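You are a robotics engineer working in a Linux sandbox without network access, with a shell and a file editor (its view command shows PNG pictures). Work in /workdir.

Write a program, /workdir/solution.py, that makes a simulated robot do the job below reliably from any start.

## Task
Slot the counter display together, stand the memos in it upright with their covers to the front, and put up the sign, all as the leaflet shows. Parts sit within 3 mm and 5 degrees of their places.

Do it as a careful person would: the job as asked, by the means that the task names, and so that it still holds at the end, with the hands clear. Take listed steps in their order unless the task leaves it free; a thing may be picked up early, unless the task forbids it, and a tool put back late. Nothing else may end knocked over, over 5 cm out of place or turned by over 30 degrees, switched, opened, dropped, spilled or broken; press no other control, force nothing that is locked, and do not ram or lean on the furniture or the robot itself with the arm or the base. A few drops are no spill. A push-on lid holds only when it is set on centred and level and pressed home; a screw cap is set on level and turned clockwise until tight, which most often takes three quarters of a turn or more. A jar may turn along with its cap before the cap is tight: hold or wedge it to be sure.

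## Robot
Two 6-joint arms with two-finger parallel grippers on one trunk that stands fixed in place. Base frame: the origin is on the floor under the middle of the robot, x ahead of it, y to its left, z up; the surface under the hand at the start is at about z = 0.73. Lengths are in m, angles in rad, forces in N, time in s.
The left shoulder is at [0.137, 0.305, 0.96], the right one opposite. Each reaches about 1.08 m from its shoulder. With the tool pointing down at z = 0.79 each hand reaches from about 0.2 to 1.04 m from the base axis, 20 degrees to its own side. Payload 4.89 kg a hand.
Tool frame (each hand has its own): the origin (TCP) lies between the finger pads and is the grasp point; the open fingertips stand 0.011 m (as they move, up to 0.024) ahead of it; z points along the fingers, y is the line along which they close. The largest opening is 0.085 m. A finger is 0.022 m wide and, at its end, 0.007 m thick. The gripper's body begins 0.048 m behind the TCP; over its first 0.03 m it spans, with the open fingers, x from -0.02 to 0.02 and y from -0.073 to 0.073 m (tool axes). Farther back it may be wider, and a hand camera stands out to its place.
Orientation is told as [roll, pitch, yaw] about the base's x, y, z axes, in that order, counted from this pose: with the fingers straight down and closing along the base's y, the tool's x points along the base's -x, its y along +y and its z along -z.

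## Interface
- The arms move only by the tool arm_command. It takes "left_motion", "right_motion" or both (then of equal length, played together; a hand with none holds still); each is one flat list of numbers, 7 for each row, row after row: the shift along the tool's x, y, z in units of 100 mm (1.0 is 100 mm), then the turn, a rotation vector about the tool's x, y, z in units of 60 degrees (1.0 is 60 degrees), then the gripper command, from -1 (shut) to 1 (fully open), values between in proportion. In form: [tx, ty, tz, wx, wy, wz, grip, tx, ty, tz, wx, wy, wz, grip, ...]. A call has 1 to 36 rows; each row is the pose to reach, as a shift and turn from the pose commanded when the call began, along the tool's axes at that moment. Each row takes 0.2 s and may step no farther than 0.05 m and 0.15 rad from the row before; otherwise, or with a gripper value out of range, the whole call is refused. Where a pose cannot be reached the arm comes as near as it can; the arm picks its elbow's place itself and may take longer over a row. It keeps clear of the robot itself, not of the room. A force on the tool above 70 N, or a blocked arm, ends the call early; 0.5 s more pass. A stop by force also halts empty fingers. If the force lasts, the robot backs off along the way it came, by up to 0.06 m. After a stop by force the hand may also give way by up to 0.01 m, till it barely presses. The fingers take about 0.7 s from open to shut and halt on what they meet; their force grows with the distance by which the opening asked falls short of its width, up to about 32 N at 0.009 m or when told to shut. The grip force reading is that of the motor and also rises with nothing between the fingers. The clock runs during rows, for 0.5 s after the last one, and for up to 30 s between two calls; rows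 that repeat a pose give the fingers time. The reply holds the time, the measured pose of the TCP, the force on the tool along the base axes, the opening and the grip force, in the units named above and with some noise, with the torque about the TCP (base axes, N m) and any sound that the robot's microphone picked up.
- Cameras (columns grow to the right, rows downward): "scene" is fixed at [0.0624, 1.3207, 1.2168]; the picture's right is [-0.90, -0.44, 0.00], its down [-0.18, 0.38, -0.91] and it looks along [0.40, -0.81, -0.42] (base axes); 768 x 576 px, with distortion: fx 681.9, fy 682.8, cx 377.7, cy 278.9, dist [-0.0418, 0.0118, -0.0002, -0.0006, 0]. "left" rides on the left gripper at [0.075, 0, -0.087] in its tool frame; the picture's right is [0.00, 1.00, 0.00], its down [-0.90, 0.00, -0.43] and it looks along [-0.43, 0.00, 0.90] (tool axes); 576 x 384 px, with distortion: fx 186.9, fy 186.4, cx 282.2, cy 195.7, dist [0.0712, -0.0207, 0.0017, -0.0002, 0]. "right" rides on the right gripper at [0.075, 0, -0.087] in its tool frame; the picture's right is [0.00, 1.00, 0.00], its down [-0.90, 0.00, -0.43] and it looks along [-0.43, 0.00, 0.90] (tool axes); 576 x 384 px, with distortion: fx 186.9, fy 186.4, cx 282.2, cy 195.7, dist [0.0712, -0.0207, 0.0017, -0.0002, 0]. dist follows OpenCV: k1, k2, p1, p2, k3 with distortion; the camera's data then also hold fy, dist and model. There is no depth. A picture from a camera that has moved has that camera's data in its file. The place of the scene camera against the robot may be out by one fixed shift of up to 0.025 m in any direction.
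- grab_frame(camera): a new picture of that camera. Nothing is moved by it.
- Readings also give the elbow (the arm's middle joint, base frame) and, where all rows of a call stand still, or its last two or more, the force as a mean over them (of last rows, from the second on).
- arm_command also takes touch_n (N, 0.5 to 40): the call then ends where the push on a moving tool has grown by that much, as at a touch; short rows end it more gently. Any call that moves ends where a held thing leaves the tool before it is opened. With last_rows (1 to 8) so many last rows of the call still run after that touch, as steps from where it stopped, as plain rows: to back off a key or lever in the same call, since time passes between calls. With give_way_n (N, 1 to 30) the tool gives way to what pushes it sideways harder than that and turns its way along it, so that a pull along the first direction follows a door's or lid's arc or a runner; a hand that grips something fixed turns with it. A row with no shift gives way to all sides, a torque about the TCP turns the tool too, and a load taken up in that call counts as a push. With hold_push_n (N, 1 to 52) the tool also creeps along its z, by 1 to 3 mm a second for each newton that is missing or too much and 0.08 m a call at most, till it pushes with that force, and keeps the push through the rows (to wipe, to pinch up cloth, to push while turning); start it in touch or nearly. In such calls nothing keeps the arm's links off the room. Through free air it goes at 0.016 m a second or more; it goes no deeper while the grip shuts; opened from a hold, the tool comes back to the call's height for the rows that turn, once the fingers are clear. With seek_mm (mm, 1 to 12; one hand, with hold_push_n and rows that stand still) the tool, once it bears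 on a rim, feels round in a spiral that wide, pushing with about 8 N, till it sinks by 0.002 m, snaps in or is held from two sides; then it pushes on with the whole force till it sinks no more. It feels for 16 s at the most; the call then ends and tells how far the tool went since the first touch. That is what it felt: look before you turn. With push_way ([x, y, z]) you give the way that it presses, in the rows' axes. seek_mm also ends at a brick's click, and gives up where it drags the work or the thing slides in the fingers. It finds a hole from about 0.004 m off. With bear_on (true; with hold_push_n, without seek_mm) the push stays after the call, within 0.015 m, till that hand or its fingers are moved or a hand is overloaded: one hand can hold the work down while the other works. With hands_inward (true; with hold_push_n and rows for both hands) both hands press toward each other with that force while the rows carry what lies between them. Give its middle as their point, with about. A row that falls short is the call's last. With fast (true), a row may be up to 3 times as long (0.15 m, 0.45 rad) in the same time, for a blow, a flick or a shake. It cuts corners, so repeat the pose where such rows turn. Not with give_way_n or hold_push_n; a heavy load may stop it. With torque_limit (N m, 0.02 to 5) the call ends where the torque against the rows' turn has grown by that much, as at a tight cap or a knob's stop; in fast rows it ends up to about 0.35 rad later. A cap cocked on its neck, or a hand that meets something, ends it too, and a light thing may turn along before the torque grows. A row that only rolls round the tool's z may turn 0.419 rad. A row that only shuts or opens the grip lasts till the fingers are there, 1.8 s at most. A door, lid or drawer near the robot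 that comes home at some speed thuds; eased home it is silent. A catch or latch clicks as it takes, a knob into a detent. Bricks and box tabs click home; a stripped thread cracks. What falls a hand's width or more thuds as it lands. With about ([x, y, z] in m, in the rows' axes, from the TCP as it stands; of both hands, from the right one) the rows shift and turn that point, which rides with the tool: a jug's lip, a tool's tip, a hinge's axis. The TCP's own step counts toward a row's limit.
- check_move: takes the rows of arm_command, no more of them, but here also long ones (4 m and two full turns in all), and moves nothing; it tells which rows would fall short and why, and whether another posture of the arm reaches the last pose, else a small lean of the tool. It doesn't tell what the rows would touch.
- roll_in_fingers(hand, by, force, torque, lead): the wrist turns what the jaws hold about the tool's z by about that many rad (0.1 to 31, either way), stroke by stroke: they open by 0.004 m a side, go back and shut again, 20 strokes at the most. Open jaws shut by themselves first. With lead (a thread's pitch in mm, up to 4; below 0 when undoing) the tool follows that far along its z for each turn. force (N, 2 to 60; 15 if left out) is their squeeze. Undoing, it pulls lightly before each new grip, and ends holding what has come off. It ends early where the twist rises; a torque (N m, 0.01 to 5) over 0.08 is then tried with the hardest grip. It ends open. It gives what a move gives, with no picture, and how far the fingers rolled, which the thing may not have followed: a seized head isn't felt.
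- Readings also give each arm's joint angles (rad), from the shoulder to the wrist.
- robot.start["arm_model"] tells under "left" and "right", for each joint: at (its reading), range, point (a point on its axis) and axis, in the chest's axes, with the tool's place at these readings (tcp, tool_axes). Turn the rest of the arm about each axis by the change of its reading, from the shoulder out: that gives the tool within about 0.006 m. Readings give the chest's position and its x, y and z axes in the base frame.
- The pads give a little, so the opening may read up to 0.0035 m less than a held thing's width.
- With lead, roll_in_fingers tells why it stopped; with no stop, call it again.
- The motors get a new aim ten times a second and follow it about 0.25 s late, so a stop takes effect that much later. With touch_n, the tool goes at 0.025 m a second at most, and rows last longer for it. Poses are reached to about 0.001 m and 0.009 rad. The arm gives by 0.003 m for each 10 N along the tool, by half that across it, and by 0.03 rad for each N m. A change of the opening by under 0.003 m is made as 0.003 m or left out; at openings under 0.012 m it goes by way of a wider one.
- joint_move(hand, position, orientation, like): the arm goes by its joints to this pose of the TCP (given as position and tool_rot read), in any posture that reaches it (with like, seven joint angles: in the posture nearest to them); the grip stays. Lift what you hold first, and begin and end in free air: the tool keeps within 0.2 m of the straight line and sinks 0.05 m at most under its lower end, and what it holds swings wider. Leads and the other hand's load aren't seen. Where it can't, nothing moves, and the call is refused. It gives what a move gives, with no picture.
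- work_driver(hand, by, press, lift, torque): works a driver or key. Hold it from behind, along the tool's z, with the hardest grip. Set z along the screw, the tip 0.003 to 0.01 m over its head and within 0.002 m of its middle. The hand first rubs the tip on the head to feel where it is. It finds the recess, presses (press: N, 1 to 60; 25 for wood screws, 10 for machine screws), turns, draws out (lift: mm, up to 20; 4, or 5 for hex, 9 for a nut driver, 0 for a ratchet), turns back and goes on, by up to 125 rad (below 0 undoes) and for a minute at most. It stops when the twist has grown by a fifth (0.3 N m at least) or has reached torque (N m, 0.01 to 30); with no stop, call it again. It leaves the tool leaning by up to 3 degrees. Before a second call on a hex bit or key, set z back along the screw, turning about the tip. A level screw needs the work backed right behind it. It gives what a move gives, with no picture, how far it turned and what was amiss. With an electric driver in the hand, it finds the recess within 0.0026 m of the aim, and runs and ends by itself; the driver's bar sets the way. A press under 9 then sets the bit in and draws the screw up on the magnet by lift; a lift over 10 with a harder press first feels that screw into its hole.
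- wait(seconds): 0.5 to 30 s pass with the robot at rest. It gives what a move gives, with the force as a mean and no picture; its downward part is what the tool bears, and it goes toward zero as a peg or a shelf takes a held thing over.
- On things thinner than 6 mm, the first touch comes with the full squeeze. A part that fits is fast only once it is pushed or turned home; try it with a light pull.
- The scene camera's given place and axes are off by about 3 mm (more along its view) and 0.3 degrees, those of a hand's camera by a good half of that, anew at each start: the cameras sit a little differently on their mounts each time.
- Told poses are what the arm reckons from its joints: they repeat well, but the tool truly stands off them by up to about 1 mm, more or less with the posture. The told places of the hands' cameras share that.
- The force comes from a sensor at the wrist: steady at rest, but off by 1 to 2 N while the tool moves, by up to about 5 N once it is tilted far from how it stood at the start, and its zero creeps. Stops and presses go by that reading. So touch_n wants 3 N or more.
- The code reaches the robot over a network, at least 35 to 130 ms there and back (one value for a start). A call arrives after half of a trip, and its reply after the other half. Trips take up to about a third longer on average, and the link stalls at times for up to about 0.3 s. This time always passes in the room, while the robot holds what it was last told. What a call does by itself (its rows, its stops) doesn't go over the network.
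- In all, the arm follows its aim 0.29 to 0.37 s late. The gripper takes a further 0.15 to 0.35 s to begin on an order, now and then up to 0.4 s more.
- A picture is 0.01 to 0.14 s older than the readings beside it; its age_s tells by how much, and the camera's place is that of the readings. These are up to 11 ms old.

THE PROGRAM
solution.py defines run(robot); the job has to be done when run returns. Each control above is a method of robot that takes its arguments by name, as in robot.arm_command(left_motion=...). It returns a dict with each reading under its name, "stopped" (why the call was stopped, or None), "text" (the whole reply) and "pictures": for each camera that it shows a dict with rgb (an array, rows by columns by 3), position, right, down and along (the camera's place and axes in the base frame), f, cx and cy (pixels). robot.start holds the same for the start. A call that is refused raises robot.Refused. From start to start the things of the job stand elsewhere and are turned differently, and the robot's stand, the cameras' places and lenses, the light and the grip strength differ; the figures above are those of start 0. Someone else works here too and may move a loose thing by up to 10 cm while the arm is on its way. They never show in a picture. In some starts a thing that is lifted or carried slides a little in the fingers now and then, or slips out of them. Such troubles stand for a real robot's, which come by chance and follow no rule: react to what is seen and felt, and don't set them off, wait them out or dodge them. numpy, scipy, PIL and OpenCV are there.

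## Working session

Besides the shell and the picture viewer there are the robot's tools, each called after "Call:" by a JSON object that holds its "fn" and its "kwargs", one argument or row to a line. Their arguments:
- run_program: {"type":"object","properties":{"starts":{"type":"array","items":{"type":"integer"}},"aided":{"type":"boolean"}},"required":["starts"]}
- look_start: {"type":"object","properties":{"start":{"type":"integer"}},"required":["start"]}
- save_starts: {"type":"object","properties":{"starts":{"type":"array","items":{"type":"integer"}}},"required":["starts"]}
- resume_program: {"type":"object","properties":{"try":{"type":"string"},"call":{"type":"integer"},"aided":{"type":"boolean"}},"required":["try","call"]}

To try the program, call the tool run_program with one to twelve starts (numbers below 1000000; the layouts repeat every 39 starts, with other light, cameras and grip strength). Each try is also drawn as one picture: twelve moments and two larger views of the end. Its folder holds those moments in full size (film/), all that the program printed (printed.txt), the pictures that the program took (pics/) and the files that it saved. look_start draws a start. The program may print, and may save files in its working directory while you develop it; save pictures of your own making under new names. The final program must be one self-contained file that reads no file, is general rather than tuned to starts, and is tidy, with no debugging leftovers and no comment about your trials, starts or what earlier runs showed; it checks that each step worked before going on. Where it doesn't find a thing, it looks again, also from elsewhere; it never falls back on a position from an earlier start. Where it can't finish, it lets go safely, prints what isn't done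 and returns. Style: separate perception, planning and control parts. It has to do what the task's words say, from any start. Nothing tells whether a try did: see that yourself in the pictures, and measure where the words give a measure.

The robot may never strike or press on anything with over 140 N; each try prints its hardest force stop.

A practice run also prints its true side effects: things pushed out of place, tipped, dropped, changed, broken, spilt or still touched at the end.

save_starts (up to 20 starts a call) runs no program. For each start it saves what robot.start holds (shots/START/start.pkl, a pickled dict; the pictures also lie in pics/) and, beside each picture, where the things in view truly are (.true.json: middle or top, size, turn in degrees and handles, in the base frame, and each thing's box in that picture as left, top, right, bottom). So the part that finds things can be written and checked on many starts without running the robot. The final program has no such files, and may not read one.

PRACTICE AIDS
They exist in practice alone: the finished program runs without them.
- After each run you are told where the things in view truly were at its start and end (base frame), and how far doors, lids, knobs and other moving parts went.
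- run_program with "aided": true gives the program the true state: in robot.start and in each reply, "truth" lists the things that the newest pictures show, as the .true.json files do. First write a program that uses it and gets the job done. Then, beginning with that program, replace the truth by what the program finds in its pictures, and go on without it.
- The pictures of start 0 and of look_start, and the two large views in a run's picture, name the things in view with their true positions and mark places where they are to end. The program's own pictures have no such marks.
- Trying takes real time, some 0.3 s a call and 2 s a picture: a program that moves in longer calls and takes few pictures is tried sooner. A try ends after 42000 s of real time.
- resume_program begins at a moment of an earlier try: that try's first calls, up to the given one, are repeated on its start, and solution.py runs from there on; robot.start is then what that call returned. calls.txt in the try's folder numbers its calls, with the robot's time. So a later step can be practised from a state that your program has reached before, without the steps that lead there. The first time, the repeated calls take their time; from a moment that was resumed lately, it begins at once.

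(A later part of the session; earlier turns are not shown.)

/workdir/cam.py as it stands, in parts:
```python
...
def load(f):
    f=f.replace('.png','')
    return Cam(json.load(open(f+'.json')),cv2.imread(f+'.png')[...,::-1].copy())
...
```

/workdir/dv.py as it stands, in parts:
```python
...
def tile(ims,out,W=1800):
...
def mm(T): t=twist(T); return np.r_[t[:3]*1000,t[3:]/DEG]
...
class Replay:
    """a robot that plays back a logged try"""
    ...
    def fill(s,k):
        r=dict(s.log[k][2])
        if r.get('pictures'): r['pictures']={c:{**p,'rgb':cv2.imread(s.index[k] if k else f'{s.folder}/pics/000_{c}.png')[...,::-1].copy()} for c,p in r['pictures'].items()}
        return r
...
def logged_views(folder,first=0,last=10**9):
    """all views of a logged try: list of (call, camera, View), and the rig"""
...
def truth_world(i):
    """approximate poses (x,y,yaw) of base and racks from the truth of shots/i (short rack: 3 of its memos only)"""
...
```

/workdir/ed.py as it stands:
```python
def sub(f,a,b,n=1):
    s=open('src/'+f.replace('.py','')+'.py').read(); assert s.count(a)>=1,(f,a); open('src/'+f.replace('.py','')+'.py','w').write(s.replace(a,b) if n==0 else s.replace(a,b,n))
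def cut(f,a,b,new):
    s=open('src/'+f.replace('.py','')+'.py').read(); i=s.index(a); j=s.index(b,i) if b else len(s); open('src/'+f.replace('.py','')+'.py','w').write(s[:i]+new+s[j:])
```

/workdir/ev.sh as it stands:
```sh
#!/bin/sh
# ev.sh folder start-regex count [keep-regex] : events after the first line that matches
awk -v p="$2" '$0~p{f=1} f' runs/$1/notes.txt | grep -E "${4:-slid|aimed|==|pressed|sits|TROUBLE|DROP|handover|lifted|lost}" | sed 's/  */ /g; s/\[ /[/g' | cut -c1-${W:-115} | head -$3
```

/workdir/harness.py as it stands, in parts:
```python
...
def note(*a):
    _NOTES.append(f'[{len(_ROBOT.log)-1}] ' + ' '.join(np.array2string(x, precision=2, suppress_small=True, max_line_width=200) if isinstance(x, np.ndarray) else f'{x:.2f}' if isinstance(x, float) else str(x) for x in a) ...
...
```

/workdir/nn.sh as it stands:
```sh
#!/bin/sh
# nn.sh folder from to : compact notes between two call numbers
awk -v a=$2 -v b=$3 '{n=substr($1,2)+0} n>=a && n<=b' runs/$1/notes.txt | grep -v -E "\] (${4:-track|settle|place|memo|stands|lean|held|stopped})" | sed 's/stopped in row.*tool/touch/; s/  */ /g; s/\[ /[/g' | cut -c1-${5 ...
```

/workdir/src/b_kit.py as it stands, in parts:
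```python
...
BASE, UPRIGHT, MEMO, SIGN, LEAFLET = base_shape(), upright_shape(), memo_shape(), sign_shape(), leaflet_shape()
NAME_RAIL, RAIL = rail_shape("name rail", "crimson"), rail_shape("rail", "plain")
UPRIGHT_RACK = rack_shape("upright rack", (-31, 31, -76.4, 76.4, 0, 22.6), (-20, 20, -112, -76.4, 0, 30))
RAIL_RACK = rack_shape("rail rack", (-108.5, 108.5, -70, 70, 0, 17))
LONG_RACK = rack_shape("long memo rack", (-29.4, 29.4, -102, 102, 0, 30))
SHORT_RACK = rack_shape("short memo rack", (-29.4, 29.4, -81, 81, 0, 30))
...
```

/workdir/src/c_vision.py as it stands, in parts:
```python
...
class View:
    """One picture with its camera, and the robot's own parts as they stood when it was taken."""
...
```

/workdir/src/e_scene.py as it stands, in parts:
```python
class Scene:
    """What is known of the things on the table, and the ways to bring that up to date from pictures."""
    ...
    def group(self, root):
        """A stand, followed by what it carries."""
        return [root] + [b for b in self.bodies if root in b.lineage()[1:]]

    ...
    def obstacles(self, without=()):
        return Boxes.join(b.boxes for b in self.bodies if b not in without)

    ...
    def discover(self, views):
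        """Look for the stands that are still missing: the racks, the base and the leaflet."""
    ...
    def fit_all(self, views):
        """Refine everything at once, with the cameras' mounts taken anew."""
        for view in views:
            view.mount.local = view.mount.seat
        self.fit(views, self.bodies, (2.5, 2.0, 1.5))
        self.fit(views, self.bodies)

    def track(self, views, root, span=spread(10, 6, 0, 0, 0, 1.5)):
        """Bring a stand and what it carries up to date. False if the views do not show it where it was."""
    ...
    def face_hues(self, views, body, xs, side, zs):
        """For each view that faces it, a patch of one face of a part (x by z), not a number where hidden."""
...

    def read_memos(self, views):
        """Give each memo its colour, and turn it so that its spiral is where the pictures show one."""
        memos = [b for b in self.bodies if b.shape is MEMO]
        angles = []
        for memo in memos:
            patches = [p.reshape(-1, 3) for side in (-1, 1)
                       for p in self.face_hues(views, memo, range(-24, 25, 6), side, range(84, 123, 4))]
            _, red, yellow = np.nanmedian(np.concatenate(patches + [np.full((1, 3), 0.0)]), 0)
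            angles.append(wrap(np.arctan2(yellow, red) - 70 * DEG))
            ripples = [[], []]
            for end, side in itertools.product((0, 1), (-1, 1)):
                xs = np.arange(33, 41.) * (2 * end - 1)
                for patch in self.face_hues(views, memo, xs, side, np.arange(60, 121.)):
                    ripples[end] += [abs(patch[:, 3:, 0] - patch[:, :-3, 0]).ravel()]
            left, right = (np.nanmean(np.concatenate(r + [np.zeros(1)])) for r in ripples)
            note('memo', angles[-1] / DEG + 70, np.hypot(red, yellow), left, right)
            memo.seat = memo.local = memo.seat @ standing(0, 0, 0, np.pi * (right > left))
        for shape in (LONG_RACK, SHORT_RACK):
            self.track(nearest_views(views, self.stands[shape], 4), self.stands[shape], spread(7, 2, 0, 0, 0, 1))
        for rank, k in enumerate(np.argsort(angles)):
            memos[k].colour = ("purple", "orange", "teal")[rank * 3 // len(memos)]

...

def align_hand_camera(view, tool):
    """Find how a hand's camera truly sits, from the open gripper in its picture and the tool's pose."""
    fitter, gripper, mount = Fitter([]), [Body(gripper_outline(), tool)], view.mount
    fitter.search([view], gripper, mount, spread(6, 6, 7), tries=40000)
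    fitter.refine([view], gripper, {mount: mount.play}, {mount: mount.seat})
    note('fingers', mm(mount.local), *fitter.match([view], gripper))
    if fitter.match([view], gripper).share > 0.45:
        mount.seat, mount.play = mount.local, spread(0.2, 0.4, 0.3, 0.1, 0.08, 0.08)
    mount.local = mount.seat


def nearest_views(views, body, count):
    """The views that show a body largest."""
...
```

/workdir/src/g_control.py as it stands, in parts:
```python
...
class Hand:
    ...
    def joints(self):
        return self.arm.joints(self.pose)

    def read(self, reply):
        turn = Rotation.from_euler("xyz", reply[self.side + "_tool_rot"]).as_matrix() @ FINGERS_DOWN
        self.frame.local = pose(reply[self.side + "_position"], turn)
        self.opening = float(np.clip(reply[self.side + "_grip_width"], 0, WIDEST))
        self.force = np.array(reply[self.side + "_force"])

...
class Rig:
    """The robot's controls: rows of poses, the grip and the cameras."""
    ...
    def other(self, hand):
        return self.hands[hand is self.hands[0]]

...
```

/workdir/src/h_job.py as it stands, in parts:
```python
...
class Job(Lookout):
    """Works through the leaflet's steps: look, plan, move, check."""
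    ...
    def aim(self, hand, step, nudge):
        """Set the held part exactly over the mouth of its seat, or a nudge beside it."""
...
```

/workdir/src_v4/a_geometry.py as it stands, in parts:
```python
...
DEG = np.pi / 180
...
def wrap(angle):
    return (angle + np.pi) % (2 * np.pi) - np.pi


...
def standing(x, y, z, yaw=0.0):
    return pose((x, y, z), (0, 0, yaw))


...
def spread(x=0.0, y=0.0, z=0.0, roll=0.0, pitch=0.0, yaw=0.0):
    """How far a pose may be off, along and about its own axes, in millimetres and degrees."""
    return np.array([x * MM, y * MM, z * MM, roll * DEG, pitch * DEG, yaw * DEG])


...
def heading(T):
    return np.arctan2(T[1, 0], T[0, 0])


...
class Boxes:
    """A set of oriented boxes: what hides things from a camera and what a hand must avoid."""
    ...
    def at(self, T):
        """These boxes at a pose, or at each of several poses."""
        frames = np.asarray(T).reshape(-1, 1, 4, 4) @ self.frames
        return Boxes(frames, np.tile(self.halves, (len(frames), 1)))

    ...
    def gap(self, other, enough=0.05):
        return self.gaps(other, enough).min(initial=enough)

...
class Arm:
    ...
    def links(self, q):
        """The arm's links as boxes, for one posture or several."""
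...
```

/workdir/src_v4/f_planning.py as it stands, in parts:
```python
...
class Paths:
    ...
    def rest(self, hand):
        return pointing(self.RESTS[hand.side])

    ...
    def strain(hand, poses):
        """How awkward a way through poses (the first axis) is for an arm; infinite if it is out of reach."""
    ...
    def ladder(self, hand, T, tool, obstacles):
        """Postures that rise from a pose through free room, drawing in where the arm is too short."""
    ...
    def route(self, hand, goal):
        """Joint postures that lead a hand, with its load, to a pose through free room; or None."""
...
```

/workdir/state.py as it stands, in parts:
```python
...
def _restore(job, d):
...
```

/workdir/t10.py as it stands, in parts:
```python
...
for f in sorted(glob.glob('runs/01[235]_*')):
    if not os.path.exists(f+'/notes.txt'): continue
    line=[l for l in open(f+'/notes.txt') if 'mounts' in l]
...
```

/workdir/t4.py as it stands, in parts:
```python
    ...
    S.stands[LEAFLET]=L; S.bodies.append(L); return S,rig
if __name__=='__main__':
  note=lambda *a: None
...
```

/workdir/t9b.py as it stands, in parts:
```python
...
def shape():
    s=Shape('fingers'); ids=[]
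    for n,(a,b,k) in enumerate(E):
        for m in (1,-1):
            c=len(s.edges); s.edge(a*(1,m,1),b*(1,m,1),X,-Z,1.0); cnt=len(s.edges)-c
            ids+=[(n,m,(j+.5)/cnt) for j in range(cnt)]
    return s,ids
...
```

View /workdir/v/a.jpg

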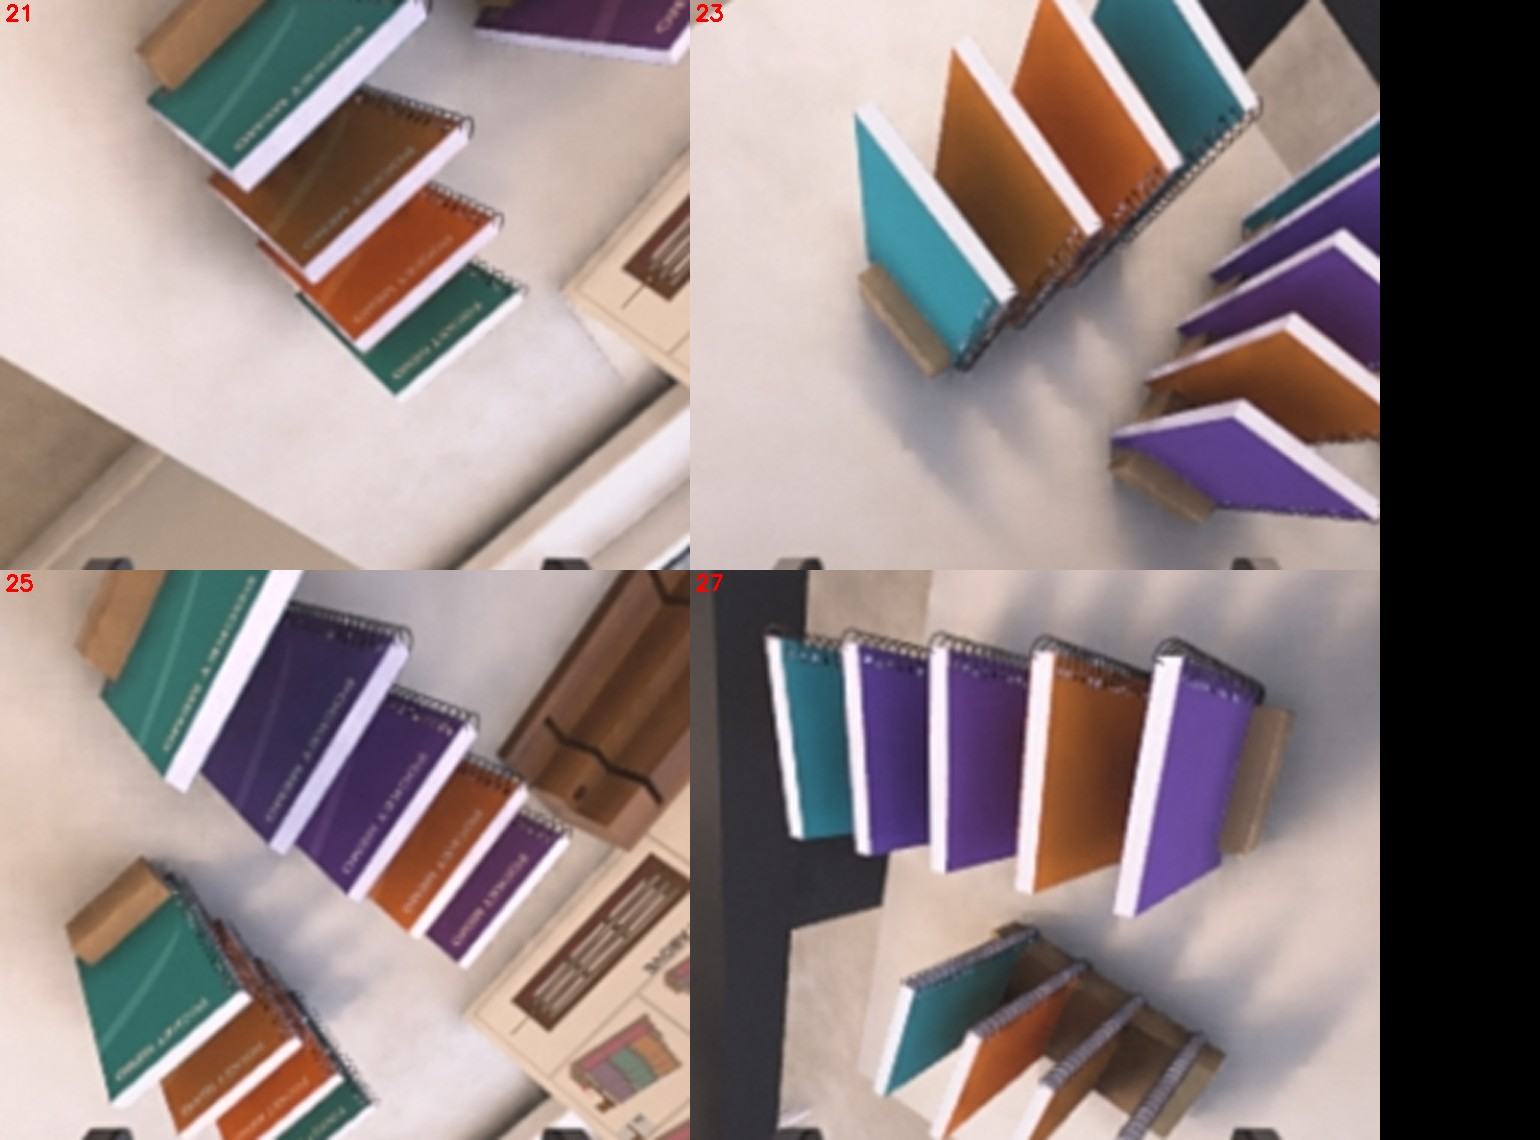

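```bash
cd /workdir && cat > t12.py <<'E'
"""survey on the logged views of a try; keeps (job, far, close) for further tests"""
from dv import *
import dv,re
dv.note=lambda *a:None
def resurvey(f):
    line=[l for l in open('runs/'+f+'/notes.txt') if 'mounts' in l][0]; last=int(line[1:line.index(']')])
    V,rig=logged_views('runs/'+f,0,last); rp=Replay('runs/'+f); r0=Rig(rp); S=Scene()
    for h,h0 in zip(rig.hands,r0.hands): align_hand_camera(View(rp.start['pictures'][h.side],h.mount,Boxes()),h0.pose)
    V=[v for k,c,v in V if c!='scene']; far,close=V[:-10],V[-10:]
    assert S.discover(far); S.fit_all(far)
    for k,sh in enumerate((SHORT_RACK, LONG_RACK, UPRIGHT_RACK, BASE, RAIL_RACK)): S.track(close[2*k:2*k+2],S.stands[sh],spread(15,6,0,0,0,2))
    return S,rig,far,close
if __name__=='__main__':
  for f in sys.argv[1:]:
    S,rig,far,close=resurvey(f); W=truth_world(int(f.split('start')[1])); out=[]; ims=[]
    for sh in (LONG_RACK,SHORT_RACK):
        for m in S.group(S.stands[sh])[1:]:
            flip=abs(wrap(heading(m.pose)-heading(W[sh])))>1.5; r=[]
            for side in ((1,-1) if flip else (-1,1)):
                P=[abs(p[3:,:,0]-p[:-3,:,0]).ravel() for p in S.face_hues(close,m,np.arange(-24,25.),side,np.arange(104,119.))]
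                r.append(np.nanmean(np.concatenate(P+[np.zeros(1)])))
                Q=sorted(S.face_hues(close,m,np.arange(-45,46.),side,np.arange(130,70.,-1)),key=lambda p:-np.isfinite(p).mean())
                if Q: ims.append(cv2.resize(np.nan_to_num(np.clip(Q[0][...,0].T*100+220,0,255)).astype(np.uint8),None,fx=2,fy=2)[...,None].repeat(3,2))
            out.append('%d/%d'%(r[0]*1000,r[1]*1000))
    print(f,*out,flush=True); tile(ims,'v/m%s.jpg'%f[-3:],W=1100)
E
(python3 t12.py 015_start167 015_start160 015_start163 012_start118 012_start132 012_start124 > o1.txt 2>&1 &  python3 t12.py 015_start156 015_start157 015_start158 015_start159 015_start168 013_start164 012_start127 > o2.txt 2>&1; wait); cat o1.txt o2.txt
```

```text
015_start167 41/6 47/10 60/10 64/11 65/10 34/9 29/11 28/13 33/6
015_start160 49/16 56/17 43/26 36/32 40/12 48/20 39/21 39/21 50/12
015_start163 26/17 32/15 33/20 29/21 30/11 41/16 37/17 37/18 34/9
012_start118 43/12 45/12 30/13 28/14 35/11 69/21 57/15 49/16 60/4
012_start132 30/4 24/9 35/11 40/11 43/8 37/12 27/12 30/11 14/8
012_start124 32/15 33/17 34/14 30/12 37/7 50/16 42/16 38/17 50/6
015_start156 25/8 28/6 24/8 22/10 27/8 33/9 22/9 24/11 26/6
015_start157 45/26 49/22 29/21 27/23 37/13 32/18 36/22 38/21 47/11
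015_start158 46/24 46/26 50/26 43/25 53/17 74/26 57/25 57/23 53/16
015_start159 50/15 52/14 67/13 51/14 66/9 39/14 42/16 49/15 61/7
Traceback (most recent call last):
  File "/workdir/t12.py", line 15, in <module>
    S,rig,far,close=resurvey(f); W=truth_world(int(f.split('start')[1])); out=[]; ims=[]
                    ~~~~~~~~^^^
  File "/workdir/t12.py", line 10, in resurvey
    assert S.discover(far); S.fit_all(far)
           ~~~~~~~~~~^^^^^
AssertionError
```

View /workdir/v/m167.jpg

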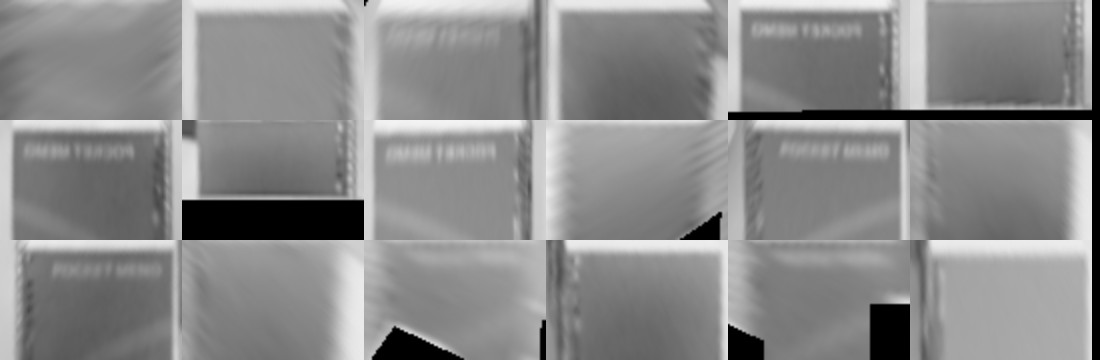

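```bash
cd /workdir && python3 - <<'E'
s=open('t12.py').read()
s=s.replace("P=[abs(p[3:,:,0]-p[:-3,:,0]).ravel() for p in S.face_hues(close,m,np.arange(-24,25.),side,np.arange(104,119.))]","P=[(p[:,2,0]+p[:,3,0]-p[:,0,0]-p[:,1,0])/2 for p in S.face_hues(close,m,np.arange(-20,21.),side,(104,107,113,116))]")
s=s.replace("assert S.discover(far);","S.discover(far) or S.discover(V);")
open('t12.py','w').write(s)
E
(python3 t12.py 015_start167 015_start160 015_start163 012_start118 012_start132 012_start124 > o1.txt 2>&1 &  python3 t12.py 015_start156 015_start157 015_start158 015_start159 013_start164 012_start127  015_start168 > o2.txt 2>&1; wait); cat o1.txt o2.txt; grep -E "place" runs/015_start168/notes.txt | cut -c1-170
```

```text
015_start167 265/4 236/86 330/96 306/124 282/92 178/96 190/91 192/106 210/0
015_start160 86/94 247/133 211/160 199/114 216/-6 218/111 190/121 88/146 104/-11
015_start163 118/112 217/87 231/95 209/84 208/10 151/79 251/89 245/99 218/6
012_start118 166/146 226/189 153/197 159/188 192/3 239/151 238/187 211/218 199/-3
012_start132 251/7 233/84 286/103 245/101 206/82 171/80 177/103 142/92 -20/329
012_start124 175/171 200/134 217/126 193/96 212/3 242/181 223/179 216/183 231/10
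015_start156 56/105 134/116 128/119 142/86 166/6 119/112 114/111 139/125 140/1
015_start157 141/100 160/146 113/178 143/126 174/1 51/111 132/125 112/115 150/0
015_start158 109/109 128/121 147/116 127/69 270/11 232/117 288/34 284/87 253/6
015_start159 215/104 287/101 303/83 248/77 277/9 61/115 160/108 237/103 225/11
013_start164 107/163 184/189 149/128 170/99 132/1 190/169 188/181 191/131 167/13
012_start127 271/109 313/116 293/113 223/85 246/5 190/4 165/138 196/136 174/110
015_start168 153/93 158/122 184/124 216/97 261/1 160/71 131/73 228/63 256/0
[19] place rail rack 0.52/0.55(983,148,-34) 0.38/0.47(932,185,-34) 0.45/0.46(977,154,-32) 0.23/0.45(922,59,145) 0.19/0.41(899,74,144) 0.36/0.38(1054,101,-32)
[19] place long memo rack 0.69/0.81(603,-276,35) 0.70/0.80(607,-273,-144) 0.56/0.68(631,-308,-144) 0.58/0.67(583,-239,-144) 0.56/0.67(627,-310,35) 0.56/0.66(579,-242,35)
[19] place short memo rack 0.69/0.76(526,-416,7) 0.68/0.75(530,-416,-172) 0.54/0.61(521,-375,6) 0.55/0.60(525,-374,-172) 0.49/0.60(531,-458,7) 0.48/0.59(536,-457,-172)
[19] place upright rack 0.52/0.61(682,-29,-30) 0.29/0.53(663,-62,147) 0.28/0.52(671,-23,-20) 0.30/0.51(685,-29,148) 0.40/0.51(661,-63,-30) 0.25/0.48(652,-60,-39)
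[19] place base 0.69/0.67(814,-129,-126) 0.30/0.44(788,-113,-127) 0.34/0.43(796,-155,-126) 0.25/0.41(839,-95,-127) 0.53/0.41(856,-160,54) 0.32/0.38(791,-108,-139)
[19] place leaflet 0.12/0.48(225,249,-56) 0.10/0.45(215,274,-57) 0.00/0.45(662,868,136) 0.10/0.45(175,250,-72) 0.08/0.45(212,200,-58) 0.00/0.44(606,924,136)
[32] place leaflet 0.37/0.50(958,-244,-139) 0.28/0.48(470,863,-45) 0.00/0.47(578,952,136) 0.33/0.46(433,697,-44) 0.00/0.46(602,928,136) 0.00/0.46(634,895,136)
```

```bash
cd /workdir && python3 - <<'E'
s=open('t12.py').read()
s=s.replace("P=[(p[:,2,0]+p[:,3,0]-p[:,0,0]-p[:,1,0])/2 for p in S.face_hues(close,m,np.arange(-20,21.),side,(104,107,113,116))]","P=[np.diff(p[...,0].mean(1)[::3],2) for p in S.face_hues(close,m,np.arange(-24,25.),side,np.arange(112,118.))]; P=[abs(p) for p in P]")
open('t12.py','w').write(s)
E
(python3 t12.py 015_start167 015_start160 015_start163 012_start118 012_start132 > o1.txt 2>&1 &  python3 t12.py 015_start156 015_start157 015_start158 013_start164 012_start124 > o2.txt 2>&1; wait); cat o1.txt o2.txt; grep -h -E "place leaflet" runs/01[25]_*/notes.txt runs/013_start164/notes.txt | cut -c1-110
```

```text
015_start167 100/7 97/11 138/8 163/9 134/8 126/6 91/8 100/16 98/7
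015_start160 68/11 160/20 89/30 59/42 65/17 76/21 63/21 51/23 55/16
015_start163 50/19 66/20 64/19 57/21 39/12 98/13 97/15 93/14 51/18
012_start118 153/7 149/8 78/12 51/13 82/6 202/7 132/8 107/7 121/4
012_start132 67/4 53/5 76/8 86/9 100/6 94/11 57/8 47/11 15/12
015_start156 72/7 66/4 43/7 36/9 55/9 91/9 31/13 29/12 38/8
015_start157 84/21 56/23 38/17 38/21 94/12 44/12 41/25 48/21 71/13
015_start158 113/20 74/42 81/29 73/31 73/24 188/23 133/28 103/27 58/17
013_start164 75/40 115/33 90/27 79/22 99/23 98/22 84/31 71/26 80/19
012_start124 87/11 98/9 82/12 75/9 73/9 174/10 145/9 109/12 115/8
[19] place leaflet 0.66/0.55(868,-162,-138) 0.00/0.46(682,912,136) 0.00/0.46(654,939,136) 0.24/0.46(336,-544,-
[19] place leaflet 0.52/0.61(820,-212,-138) 0.28/0.49(817,-204,-142) 0.23/0.45(811,-219,-124) 0.23/0.45(892,-3
[59] place leaflet 0.50/0.60(820,-214,-138)
[75] place leaflet 0.53/0.60(824,-211,-139) 0.26/0.45(814,-190,-146)
[113] place leaflet 0.46/0.62(820,-215,-137) 0.23/0.44(799,-176,-149)
[151] place leaflet 0.42/0.69(817,-211,-139) 0.37/0.54(820,-220,-136) 0.20/0.45(841,-202,-148)
[19] place leaflet 0.40/0.73(678,444,-88) 0.22/0.49(812,450,84) 0.21/0.48(647,460,-99) 0.14/0.48(309,-212,-89)
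[19] place leaflet 0.40/0.51(952,-178,-136) 0.00/0.49(666,872,136) 0.16/0.47(527,585,-44) 0.00/0.47(614,923,13
[19] place leaflet 0.41/0.74(678,443,-95) 0.24/0.50(816,413,76) 0.17/0.49(641,452,-104) 0.11/0.49(131,623,-56)
[19] place leaflet 0.47/0.56(868,-164,-138) 0.00/0.44(678,911,136) 0.26/0.43(444,753,-44) 0.28/0.43(479,719,-4
[19] place leaflet 0.50/0.72(691,424,-94) 0.16/0.53(127,606,-50) 0.18/0.51(136,636,-48) 0.23/0.51(655,437,-105
[19] place leaflet 0.52/0.65(813,-113,-127) 0.00/0.50(626,912,136) 0.00/0.49(562,971,136) 0.00/0.49(698,840,13
[19] place leaflet 0.57/0.56(692,581,-93) 0.23/0.54(824,569,80) 0.24/0.52(671,576,-88) 0.23/0.51(675,602,-100)
[19] place leaflet 0.44/0.58(817,-211,-139) 0.27/0.54(324,-533,-45) 0.21/0.48(326,153,-134) 0.20/0.48(328,-15,
[19] place leaflet 0.47/0.68(641,418,-80) 0.19/0.47(148,440,-77) 0.17/0.47(625,436,-99) 0.28/0.47(658,406,-71)
[19] place leaflet 0.12/0.48(225,249,-56) 0.10/0.45(215,274,-57) 0.00/0.45(662,868,136) 0.10/0.45(175,250,-72)
[32] place leaflet 0.37/0.50(958,-244,-139) 0.28/0.48(470,863,-45) 0.00/0.47(578,952,136) 0.33/0.46(433,697,-4
[19] place leaflet 0.41/0.65(730,329,-97) 0.18/0.50(163,620,-90) 0.15/0.50(158,618,-88) 0.15/0.49(155,660,-87)
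```

```bash
cd /workdir
python3 - <<'E'
from ed import *
cut('e_scene','    def read_memos(self','def align_hand_camera','''    def lettering(self, views, body, side, xs, zs):
        """How much a band on one face of a part ripples with print."""
        ripples = [abs(np.diff(patch[..., 0].mean(1), 2)) for patch in self.face_hues(views, body, xs, side, zs)]
        return np.nanmean(np.concatenate(ripples + [np.full(1, 0.03)]))

    def read_memos(self, views):
        """Turn each memo so that its cover is the face with the title, and give it its colour.

        Where the two faces look much alike, its neighbours in the rack decide.
        """
        for rack in (self.stands[LONG_RACK], self.stands[SHORT_RACK]):
            memos = self.group(rack)[1:]
            front, back = np.log([[self.lettering(views, memo, side, range(-24, 25, 3), range(112, 118))
                                   for memo in memos] for side in (-1, 1)])
            note('memo', front - back)
            for memo, doubt in zip(memos, back - front + np.mean(back - front)):
                memo.seat = memo.local = memo.seat @ standing(0, 0, 0, np.pi * (doubt > 0))
            self.track(nearest_views(views, rack, 4), rack, spread(7, 2, 0, 0, 0, 1))
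        memos, angles = [b for b in self.bodies if b.shape is MEMO], []
        for memo in memos:
            patches = [p.reshape(-1, 3) for side in (-1, 1)
                       for p in self.face_hues(views, memo, range(-24, 25, 6), side, range(84, 123, 4))]
            _, red, yellow = np.nanmedian(np.concatenate(patches + [np.zeros((1, 3))]), 0)
            angles.append(wrap(np.arctan2(yellow, red) - 70 * DEG))
        note('colours', np.sort(angles) / DEG + 70)
        for rank, k in enumerate(np.argsort(angles)):
            memos[k].colour = ("purple", "orange", "teal")[rank * 3 // len(memos)]

    def read_name_rail(self, views):
        """Turn the name rail so that its front is the face with the lettering."""
        rail = next(b for b in self.bodies if b.shape is NAME_RAIL)
        front, back = (self.lettering(views, rail, side, range(-39, 40, 3), range(20, 30)) for side in (-1, 1))
        note('lettering', front, back)
        rail.seat = rail.local = rail.seat @ standing(0, 0, 0, np.pi * (back > 1.5 * front))


''')
E
cat > t13.py <<'E'
from t12 import *
for f in sys.argv[1:]:
    S,rig,far,close=resurvey(f); out=[]; dv.note=lambda *a: out.append(a) if a[0] in ('memo','colours','lettering') else None
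    S.read_memos(close); S.read_name_rail(close); dv.note=lambda *a:None; W=truth_world(int(f.split('start')[1]))
    print(f,*[x if not np.isscalar(x) else round(x,3) for a in out for x in a[1:]],[int(abs(wrap(heading(m.pose)-heading(W[sh])))>1) for sh in (LONG_RACK,SHORT_RACK,RAIL_RACK) for m in S.group(S.stands[sh])[1:] if m.shape is not RAIL],flush=True)
E
(python3 t13.py 015_start167 015_start160 015_start163 012_start118 012_start132 > o1.txt 2>&1 &  python3 t13.py 015_start156 015_start157 015_start158 013_start164 012_start124 > o2.txt 2>&1; wait); cat o1.txt o2.txt | sed 's/  */ /g'; tail -42 runs/015_start168/notes.txt | grep -v -E "STATE|track|settle" | cut -c1-140 | sed 's/  */ /g' | head -24
```

```text
015_start167 [-2.49 -2.07 -2.69 -2.77 -2.67] [2.01 1.4 1.01 1.83] [-68.91 -56.68 -49.22 54.59 55.16 56.33 201.64 208.22 215.01] 0.082 0.009 [0, 0, 0, 0, 0, 0, 0, 0, 0, 0]
015_start160 [1.67 2. 1.03 0.3 1.25] [1.45 1. 0.77 1.06] [-85.48 -60.75 -29.3 47.51 61.44 66.93 204.69 208.51 208.63] 0.073 0.04 [0, 0, 0, 0, 0, 0, 0, 0, 0, 0]
015_start163 [0.95 1.15 1.16 0.99 1.12] [1.61 1.56 1.48 1.43] [-74.29 -55.54 -28.61 58.29 60.8 64.62 199.29 208.04 208.52] 0.071 0.03 [0, 0, 0, 0, 0, 0, 0, 0, 0, 0]
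012_start118 [2.89 2.76 1.79 1.33 2.47] [3.26 2.55 2.44 2.92] [-62.2 -61.52 -33.4 49.82 60.87 62.18 208.18 209.21 209.81] 0.066 0.03 [0, 0, 0, 0, 0, 0, 0, 0, 0, 0]
012_start132 [-2.49 -2.07 -2.08 -2.14 -2.67] [2.23 1.88 1.4 0.03] [-85.19 -61.14 -22.09 42.64 53.21 59.65 206.13 209.39 209.85] 0.11 0.015 [0, 0, 0, 0, 0, 0, 0, 0, 0, 0]
015_start156 [2.11 2.49 1.64 1.29 1.67] [2.74 1.49 1.33 1.42] [-69.61 -58.5 -44.26 53.92 56.44 60.42 208.23 208.91 210.76] 0.073 0.01 [0, 0, 0, 0, 0, 0, 0, 0, 0, 0]
015_start157 [1.33 0.88 0.73 0.59 2. ] [1.11 0.29 0.85 1.46] [-67.09 -60.71 -39.93 52.74 57.49 62.25 209.43 209.75 213.24] 0.105 0.026 [0, 0, 0, 0, 0, 0, 0, 0, 0, 0]
015_start158 [1.62 0.53 1. 0.81 1.05] [1.19 1.05 1.19 0.99] [-80.52 -61.13 -17.81 51.28 60.45 60.63 206.78 209.29 209.69] 0.096 0.059 [0, 0, 0, 0, 0, 0, 0, 0, 0, 0]
013_start164 [0.58 1.19 1.12 1.24 1.44] [1.37 1.28 0.85 1.26] [-68.73 -56.1 -53.63 55.34 58.06 62.61 207.32 207.83 209.18] 0.069 0.041 [0, 0, 0, 0, 0, 0, 0, 0, 0, 0]
012_start124 [1.94 2.24 1.8 2.03 2.03] [2.2 2.01 2.14 3.07] [-63.86 -59.21 -57.11 58.15 58.8 61.23 207.13 207.46 208.57] 0.088 0.03 [0, 0, 0, 0, 0, 0, 0, 0, 0, 0]
[314] == rail 1 left [ -3.68 0. 46.93 174.65 -0. 43.55]
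[314] TROUBLE rail 1 there is no free way for the arm
[316] == rail 1 left [ -3.68 0. 46.93 174.65 -0. 43.55]
[316] TROUBLE rail 1 there is no free way for the arm
[318] == rail 1 left [ -3.68 0. 46.93 174.65 -0. 43.55]
[318] TROUBLE rail 1 there is no free way for the arm
[320] == rail 1 left [ -3.68 0. 46.93 174.65 -0. 43.55]
[320] TROUBLE rail 1 there is no free way for the arm
[320] Traceback (most recent call last):
 File "solution.py", line 2066, in run
 try: _run(_ROBOT)
 ~~~~^^^^^^^^
 File "solution.py", line 2019, in run
 Job(robot).do()
 ~~~~~~~~~~~~~^^
 File "solution.py", line 2015, in do
 self.assemble()
 ~~~~~~~~~~~~~^^
 File "solution.py", line 2003, in assemble
 views = self.look_round(base) + [self.rig.look()]
 ~~~~~~~~~~~~~~~^^^^^^
 File "solution.py", line 1590, in look_round
 for view in self.look_from(points, root.pose[:3, :3] @ toward)]
 ~~~~~~~~~~~~~~^^^^^^^^^^^^^^^^^^^^^^^^^^^^^^^^^^^^
```

```bash
cd /workdir && python3 - <<'E'
from ed import *
sub('e_scene','np.pi * (back > 1.5 * front)','np.pi * (back > max(0.065, 2 * front))')
E
cat >> dv.py <<'E'

def restored(folder,call):
    """a Job in the state that a logged try had at a call (no robot behind it)"""
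    exec(open('/workdir/state.py').read(),globals()); rp=Replay('runs/'+folder); job=Job(rp); rp.k=call
    st=pickle.load(open('runs/'+folder+'/states.pkl','rb'))
    if call not in st: sys.exit(str(sorted(st)))
    r=next(rp.log[k][2] for k in range(call,-1,-1) if 'left_position' in rp.log[k][2])
    for h in job.rig.hands: h.read(r)
    _restore(job,st[call]); return job
E
./nn.sh 015_start168 285 306 "track|settle|stands|locate" | tail -12; python3 - <<'E'
from dv import *
job=restored('015_start168',316); P=job.planner
for h in job.rig.hands:
    print(h.side,h.duty,mm(h.aim),h.arm.joints(h.aim),P.strain(h,h.aim[None]),h.asked)
    tool,obs=h.tool(),P.obstacles(h,[h.load],P.other(h).pose)
    up=P.ladder(h,h.aim,tool,obs); print(len(up),tool.at(h.aim).gap(obs),h.arm.links(h.joints).gap(obs,.05), P.route(h,P.rest(h)) is not None)
E
```

```text
[298] pressed left 14 [-22. 0. 63.66] False -0.85 [-2.5 1.6 9.6]
[302] sits name rail 0.79 [-0.16 -0.06 0.37] 0.67 [-0.99 0.11 -0.02]
[302] STATE 
[302] == rail 1 left [-3.68 0. 46.93 174.65 -0. 43.55]
[302] TROUBLE rail 1 there is no free way for the arm
[302] STATE 
[304] == rail 1 left [-3.68 0. 46.93 174.65 -0. 43.55]
[304] TROUBLE rail 1 there is no free way for the arm
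[304] STATE 
[306] == rail 1 left [-3.68 0. 46.93 174.65 -0. 43.55]
[306] TROUBLE rail 1 there is no free way for the arm
[306] STATE 
left working [ 759.8   -84.    876.8    71.81 -164.11   -1.07] [0.47 1.05 0.66 1.69 1.57 1.29] 0.253293919770349 0.02
33 0.022409528051211502 0.05 True
right watching [573.84 -57.48 805.84 137.72 -18.13 100.06] [ 0.7   1.03  1.9   3.99  2.47 -2.72] 0.24152534086530236 0.085
14 0.05 0.05 False
```

```bash
cd /workdir && grep -B6 "no free way" runs/015_start157/notes.txt | grep -v -E "track|settle|stands|locate" | cut -c1-140 | sed 's/  */ /g'; grep -B8 "no free way" runs/015_start167/notes.txt | grep -v -E "track|settle|stands|locate"| cut -c1-140 | sed 's/  */ /g' | head; ./ev.sh 015_start167 "== teal" 12;  W=140 ./ev.sh 015_start157 "== sign" 22
```

```text
[1136] sits sign 0.75 [ 2.91 -0.52 11.64] 12.52 [-0.6 2.36 -0.26]
[1136] TROUBLE sign the part does not sit in its place
[1136] STATE 
[1138] == sign left [ 21.22 0. 123.68 179.01 -0. 18.82]
[1138] TROUBLE sign there is no free way for the arm
[1165] == teal memo of row 1 left [ 0. 0. 128.96 0. 180. 0. ]
[1172] lean [ 0.04 -0.12 0.4 -0.32 -0.2 -0.71]
[1176] gripped 8.10 [ 0.6 -0.9 0. ] [-0.65 0.07 -0.53 0.19 -0.61 0.13]
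[1178] lifted [ 0.2 -0.8 -1.3] 0.69 1023 0.69 983
[1178] TROUBLE teal memo of row 1 there is no free way for the arm
--
 ~~~~~~~~~~~^^^^^^^^
 File "solution.py", line 1562, in travel
 self.move(hand, goal)
 ~~~~~~~~~^^^^^^^^^^^^
[489] == teal memo of row 1 left [0. 0. 128.96 0. 180. 0. ]
[501] lifted [0.2 -0.5 -1. ] 0.82 381 0.77 407
[512] aimed (0, 0) [0.18 -0.83 -0.26 -0.36 0.09 0.08]
[516] slid True 28.00 [-1.69 -2.5 51.92 -1.08 0.89 -0.3 ] [-1.1 -0.3 0.9] 1.68
[520] slid True 28.00 [-3.07 -2.43 48.14 -1.11 1.24 -0.08] [-1.2 0.2 -0.3] 2.04
[524] slid True 28.00 [-3.16 -2.25 48.09 -1.05 1.3 -0.35] [-2.1 0.8 -0.2] 1.12
[532] aimed (0, 0) [-0.72 -0.6 0.15 -0.18 0.12 0.48]
[536] slid True 28.00 [-0.51 -2.38 55.32 -0.65 0.21 0.02] [-1. 0.1 0.6] 1.00
[540] slid True 28.00 [-2.77 -2.27 48.3 -0.9 1.27 -0.16] [-1.3 0.6 -0.1] 1.27
[544] slid False 28.00 [-2.68 -0.32 29.27 0.03 1.64 0.2 ] [-0.4 2.2 1.3] 2.94
[548] slid True -4.00 [-3. -0.69 8.77 -0.23 1.29 0.21] [-0.2 1.3 -1.1] 2.86
[552] slid True -4.00 [-2.49 -0.84 6.43 -0.16 0.98 0.31] [-0.2 2.5 -1.4] 0.18
[954] == sign left [21.48 0. 123.73 179.56 -0. 12.56]
[968] lifted [-0.3 -0.5 -1.6] 0.71 74 0.73 52
[978] aimed (0, 0) [0.03 0.27 -0.28 -0.09 -0.01 -0.15]
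[981] slid False 26.00 [1.16 0.1 26.82 -0.17 -0.3 -0.12] [0.2 0.7 0.8] 0.52
[984] slid True 2.00 [1.09 -0.5 12.46 -0.37 -0.47 -0.01] [-0.2 1. 2. ] 0.78
[987] slid True 2.00 [1.04 -0.64 12.43 -0.4 -0.36 -0.04] [-0.2 0.9 1.7] 0.21
[991] sits sign 0.80 [3.15 0.12 11.68] 12.17 [-0.11 1.42 0.15]
[994] pressed left 14 [3.51 -2.03 147.78] True 1.69 [-0.7 1.2 2.8]
[997] sits sign 0.75 [2.98 -0.02 11.43] 12.16 [-0.73 1.96 -0.41]
[1000] pressed left 14 [3.51 -2.03 147.78] True 1.74 [-0.6 1.6 2.9]
[1003] sits sign 0.75 [3.02 -0.04 11.36] 12.09 [-0.61 1.96 -0.39]
[1006] pressed left 14 [3.51 -2.03 147.78] True 1.51 [-0.5 1. 2.4]
[1009] sits sign 0.74 [2.91 -0.06 11.47] 12.29 [-0.79 2.16 -0.46]
[1012] pressed left 18 [3.51 -2.03 147.78] True 1.76 [-0.8 1.2 3.9]
[1015] sits sign 0.72 [2.87 -0.16 11.39] 12.26 [-0.72 2.31 -0.5 ]
[1018] pressed left 18 [3.51 -2.03 147.78] True 1.62 [-0.4 1.5 4. ]
[1021] sits sign 0.73 [2.98 -0.15 11.42] 12.26 [-0.65 2.26 -0.49]
[1024] pressed left 22 [3.51 -2.03 147.78] True 1.70 [-0.5 1.1 4.3]
[1027] sits sign 0.74 [2.95 0.42 11.6 ] 12.43 [-0.97 2.17 -0.41]
[1030] pressed left 26 [3.51 -2.03 147.78] True 1.43 [-1.3 0.7 4.2]
[1033] sits sign 0.73 [2.89 -0.04 11.5 ] 12.34 [-0.81 2.24 -0.51]
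[1036] pressed left 30 [3.51 -2.03 147.78] True 1.83 [-1.3 0.8 4.6]
```

```bash
cd /workdir && cat > t14.py <<'E'
from dv import *
job=restored(sys.argv[1],int(sys.argv[2])); P=job.planner
for h in job.rig.hands:
    print(h.side,h.duty,h.load and h.load.shape.name,mm(h.aim),h.arm.joints(h.aim),P.strain(h,h.aim[None]),h.asked)
    tool,obs=h.tool(),P.obstacles(h,[h.load],P.other(h).pose)
    up=P.ladder(h,h.aim,tool,obs); print('  ',len(up),tool.at(h.aim).gap(obs),h.arm.links(h.joints).gap(obs,.05), P.route(h,P.rest(h)) is not None)
E
python3 t14.py 015_start157 1136;  python3 t14.py 015_start167 1178; python3 t14.py 015_start167 1163
```

```text
left working None [ 895.88   69.34  913.94 -173.89  -34.79  -22.59] [ 0.28  1.03  0.68  1.92  1.71 -2.48] 0.1033600528156029 0
   30 0.013274565863169649 0.05 True
right watching None [727.15  17.45 859.96 106.88  61.71  77.66] [0.57 1.03 1.56 3.8  2.11 2.29] 0.0 0.085
   17 0.040856315637809976 0.018947323523399007 False
left working None [466.   504.8  907.3   91.5  123.82 -23.65] [-0.82 -0.02  2.25  1.96  1.12 -2.16] 0.0 0.02
   30 0.011064261987119156 0.05 True
right watching None [451.14 330.96 970.86  -0.   123.42  77.66] [0.89 0.83 1.6  3.68 1.42 1.  ] 0.0 0.085
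   25 0.05 0.024017055895413808 True[41, 89, 148, 204, 254, 323, 372, 411, 453, 489, 579, 645, 710, 788, 861, 931, 1011, 1093, 1163]
```

```bash
cd /workdir && grep -h -c "has been moved" runs/01[235]_*/notes.txt | tr '\n' ' '; for s in 156 157 158 159 163; do echo "== $s"; awk '/\] stands/{last=$0} /\] lost/{lost=$0} /TROUBLE.*(hard to see|moved)/{print last; print lost; print $0; lost=""}' runs/015_start$s/notes.txt | sed 's/  */ /g' | cut -c1-120 | grep .; done; grep -h "\] stands" runs/015_start1{56,57,58,59,63}/notes.txt | python3 -c "
import sys,numpy as np
R=[[tuple(map(float,x.split('/'))) for x in l.split()[2:]] for l in sys.stdin]
for k,n in enumerate('rail long short upright base leaflet'.split()):
    s=np.array([r[k][0] for r in R if r[k][1]>100]); print(n,len(s),np.percentile(s,[0,1,5,25,50]).round(2))"
```

```text
0 0 0 0 0 1 1 1 0 0 0 0 1 0 0 0 0 0 0 == 156
== 157
[324] stands 0.32/154 0.53/733 0.55/281 0.31/623 0.67/1829 0.41/255
[355] lost rail rack 0.41 78
[360] TROUBLE rail 2 the rail rack was hard to see
[378] stands 0.30/236 0.62/793 0.63/243 0.28/955 0.71/1693 0.41/316
[384] TROUBLE rail 2 the rail rack was hard to see
[390] stands 0.56/232 0.56/785 0.55/243 0.29/954 0.71/1692 0.41/316
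[396] TROUBLE rail 2 the upright rack was hard to see
[450] stands 0.34/257 0.95/5 0.00/0 0.47/215 0.49/624 0.38/99
[452] lost rail rack 0.14 73
[457] TROUBLE rail 3 the rail rack was hard to see
[474] stands 0.22/256 0.59/559 0.58/247 0.72/641 0.73/1010 0.44/207
[479] TROUBLE rail 3 the rail rack has been moved
== 158
== 159
[423] stands 0.29/186 0.85/1093 0.86/625 0.69/417 0.66/1082 0.37/206
[428] TROUBLE orange memo of row 1 the rail rack was hard to see
[1064] stands 0.23/186 0.78/219 0.70/151 0.67/255 0.69/2036 0.37/171
[1069] TROUBLE sign the rail rack was hard to see
== 163
[270] stands 0.56/204 0.78/731 0.77/246 0.52/508 0.65/1920 0.40/205
[304] lost rail rack 0.39 123
[309] TROUBLE rail 1 the rail rack was hard to see
[357] stands 0.34/213 0.87/325 0.84/442 0.61/10 0.61/973 0.29/158
[359] lost rail rack 0.21 55
[364] TROUBLE rail 2 the rail rack was hard to see
rail 418 [0.22 0.23 0.3  0.51 0.58]
long 406 [0.46 0.56 0.6  0.68 0.75]
short 292 [0.44 0.55 0.59 0.71 0.74]
upright 411 [0.28 0.32 0.45 0.52 0.61]
base 418 [0.4  0.48 0.6  0.69 0.73]
leaflet 405 [0.27 0.27 0.29 0.36 0.4 ]
```

```bash
cd /workdir && ./nn.sh 015_start157 446 520 "settle|memo|held" 175 | cut -c1-170 | head -50
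```

```text
[446] track base 0.69 1375 [-0.16 0.3 0.07] | 0.82 496 [-0.1 -0.1 0.3] | 0.64 734 [0.9 0.1 0.5] | 0.72 786 [0.1 -0.4 -1.9]
[446] locate rail 0.76 0.72 0.68 [0.04 -0. 0.06 0. -0.01 0.02] 0.92/115 0.69/208 0.75/184
[446] sits rail 0.76 [0.29 -0.2 0.74] 0.82 [0.18 0.03 0.08]
[446] STATE 
[446] == rail 3 left [-15.82 0. 50.82 176.07 -0. 37.42]
[450] track rail rack 0.35 94 [1.31 -2.38 0.04] | 0.63 226 [-0. 0. 0.4]
[450] stands 0.34/257 0.95/5 0.00/0 0.47/215 0.49/624 0.38/99
[452] track rail rack 0.14 73 [0.28 -0.18 -0.17] | 0.54 191 [-0. -0. 0.3]
[452] lost rail rack 0.14 73
[457] place rail rack 0.62/0.77(968,234,-50) 0.43/0.63(933,276,-50) 0.37/0.58(911,303,-50) 0.41/0.51(1022,170,-50) 0.46/0.51(987,211,-50) 0.25/0.51(840,199,-50)
[457] track rail rack 0.73 405 [-1.13 -0.01 -0.01] | 0.67 346 [-0.7 -0.7 2. ] | 0.73 340 [-0.5 0.3 3.1] | 0.72 309 [0.2 0.1 2.1]
[457] TROUBLE rail 3 the rail rack was hard to see
[457] STATE 
[459] == rail 3 left [-15.82 0. 50.82 176.07 -0. 37.42]
[462] track rail rack 0.49 94 [3.56 -1.18 -0.1 ] | 0.69 228 [-0. 0. 0.3]
[462] stands 0.34/256 0.95/5 0.00/0 0.46/216 0.49/639 0.38/99
[464] track rail rack 0.29 75 [0.52 0.01 0.01] | 0.55 190 [-0. -0. 0.3]
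[464] lean [-0.33 0.27 -0. -0.4 -0. -0.03]
[468] gripped 4.10 [-1.8 0.6 0.8] [-0.8 0.08 -0.66 -0.04 -0.11 -0.17]
[470] lifted [-1.4 0.6 0.1] 0.29 75 0.38 74
[472] watcher None
[474] track base 0.73 1010 [0.76 -1.27 0.05] | 0.81 690 [-0.1 0.1 0.5] | 0.73 732 [-1.3 -0.3 -1.3]
[474] stands 0.22/256 0.59/559 0.58/247 0.72/641 0.73/1010 0.44/207
[479] place rail rack 0.66/0.96(968,236,-50) 0.30/0.67(899,319,-50)
[479] track rail rack 0.79 485 [-2.2 0.76 0.02] | 0.82 186 [-0.8 1.5 4.3] | 0.70 147 [-1.1 -2.3 1.2] | 0.83 152 [-1.5 -1.9 2.3]
[479] TROUBLE rail 3 the rail rack has been moved
[479] STATE 
[481] watcher None
[483] track base 0.73 1005 [-0.08 0.16 0.02] | 0.82 681 [-0.1 0. 0.6] | 0.73 737 [-1. -0.3 -1.1]
[483] stands 0.65/250 0.61/559 0.60/249 0.73/641 0.73/1005 0.43/207
[483] locate rail 0.75 0.71 [-0.66 -0.32 1.69 0.37 0.1 -0.23] 0.84/66 0.72/190
[486] track base 0.72 910 [0.14 -0.17 -0.04] | 0.81 637 [-0.1 0. 0.8] | 0.71 614 [-1.1 -0.2 -0.9]
[486] stands 0.66/217 0.60/554 0.59/218 0.72/641 0.72/910 0.44/207
[486] locate rail 0.76 0.72 [0.32 -0. -0.22 0.1 -0.15 -0.03] 0.81/69 0.74/187
[488] aimed (0, 0) [0.21 0.35 -0.21 0.15 0.14 0.08]
[491] track base 0.73 877 [-0.16 0.03 0. ] | 0.81 623 [-0.1 0. 1. ] | 0.72 586 [-1.1 -0.3 -1.2]
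[491] locate rail 0.80 0.76 [-0.28 -0.02 -0.63 0.12 -0.05 0. ] 0.83/67 0.78/167
[491] slid False 28.00 [0.02 0.4 28.29 0.43 -0.03 0.14] [0.2 2. 3.5] 0.83
[492] stopped touch got [0.1 1.9 2.6]
[494] track base 0.75 835 [0.09 -0.02 0.05] | 0.83 610 [-0.1 0. 0.8] | 0.73 567 [-0.9 -0.4 -1.4]
[494] locate rail 0.83 0.79 [-0.38 -0.18 0.23 0.2 -0.01 -0.02] 0.85/70 0.83/146
[494] slid True 12.00 [-0.7 0.6 20.09 0.63 -0.1 0.09] [0.1 1.9 2.6] 0.60
[495] stopped touch got [-0.1 1.8 2.2]
[497] track base 0.75 838 [0.06 -0.08 -0.01] | 0.83 609 [-0.1 0.1 0.8] | 0.73 543 [-1.1 -0.3 -1.6]
[497] locate rail 0.83 0.79 [0.04 -0.02 -0.01 0.02 -0.01 0.01] 0.84/71 0.83/146
[497] slid True 12.00 [-0.68 0.57 20.11 0.65 -0.11 0.1 ] [-0.1 1.8 2.2] 0.07
[499] watcher None
[501] track base 0.76 911 [-0.22 0.15 0.01] | 0.83 773 [-0.1 0.1 0.5] | 0.71 776 [-1. -0.2 -1.5]
[501] locate rail 0.76 0.72 0.68 [-0.13 -0.05 0.21 -0.04 0.06 0.01] 0.84/104 0.71/216
[501] sits rail 0.76 [-1.32 0.3 19.87] 20.36 [0.56 -0.19 -0.01]
```

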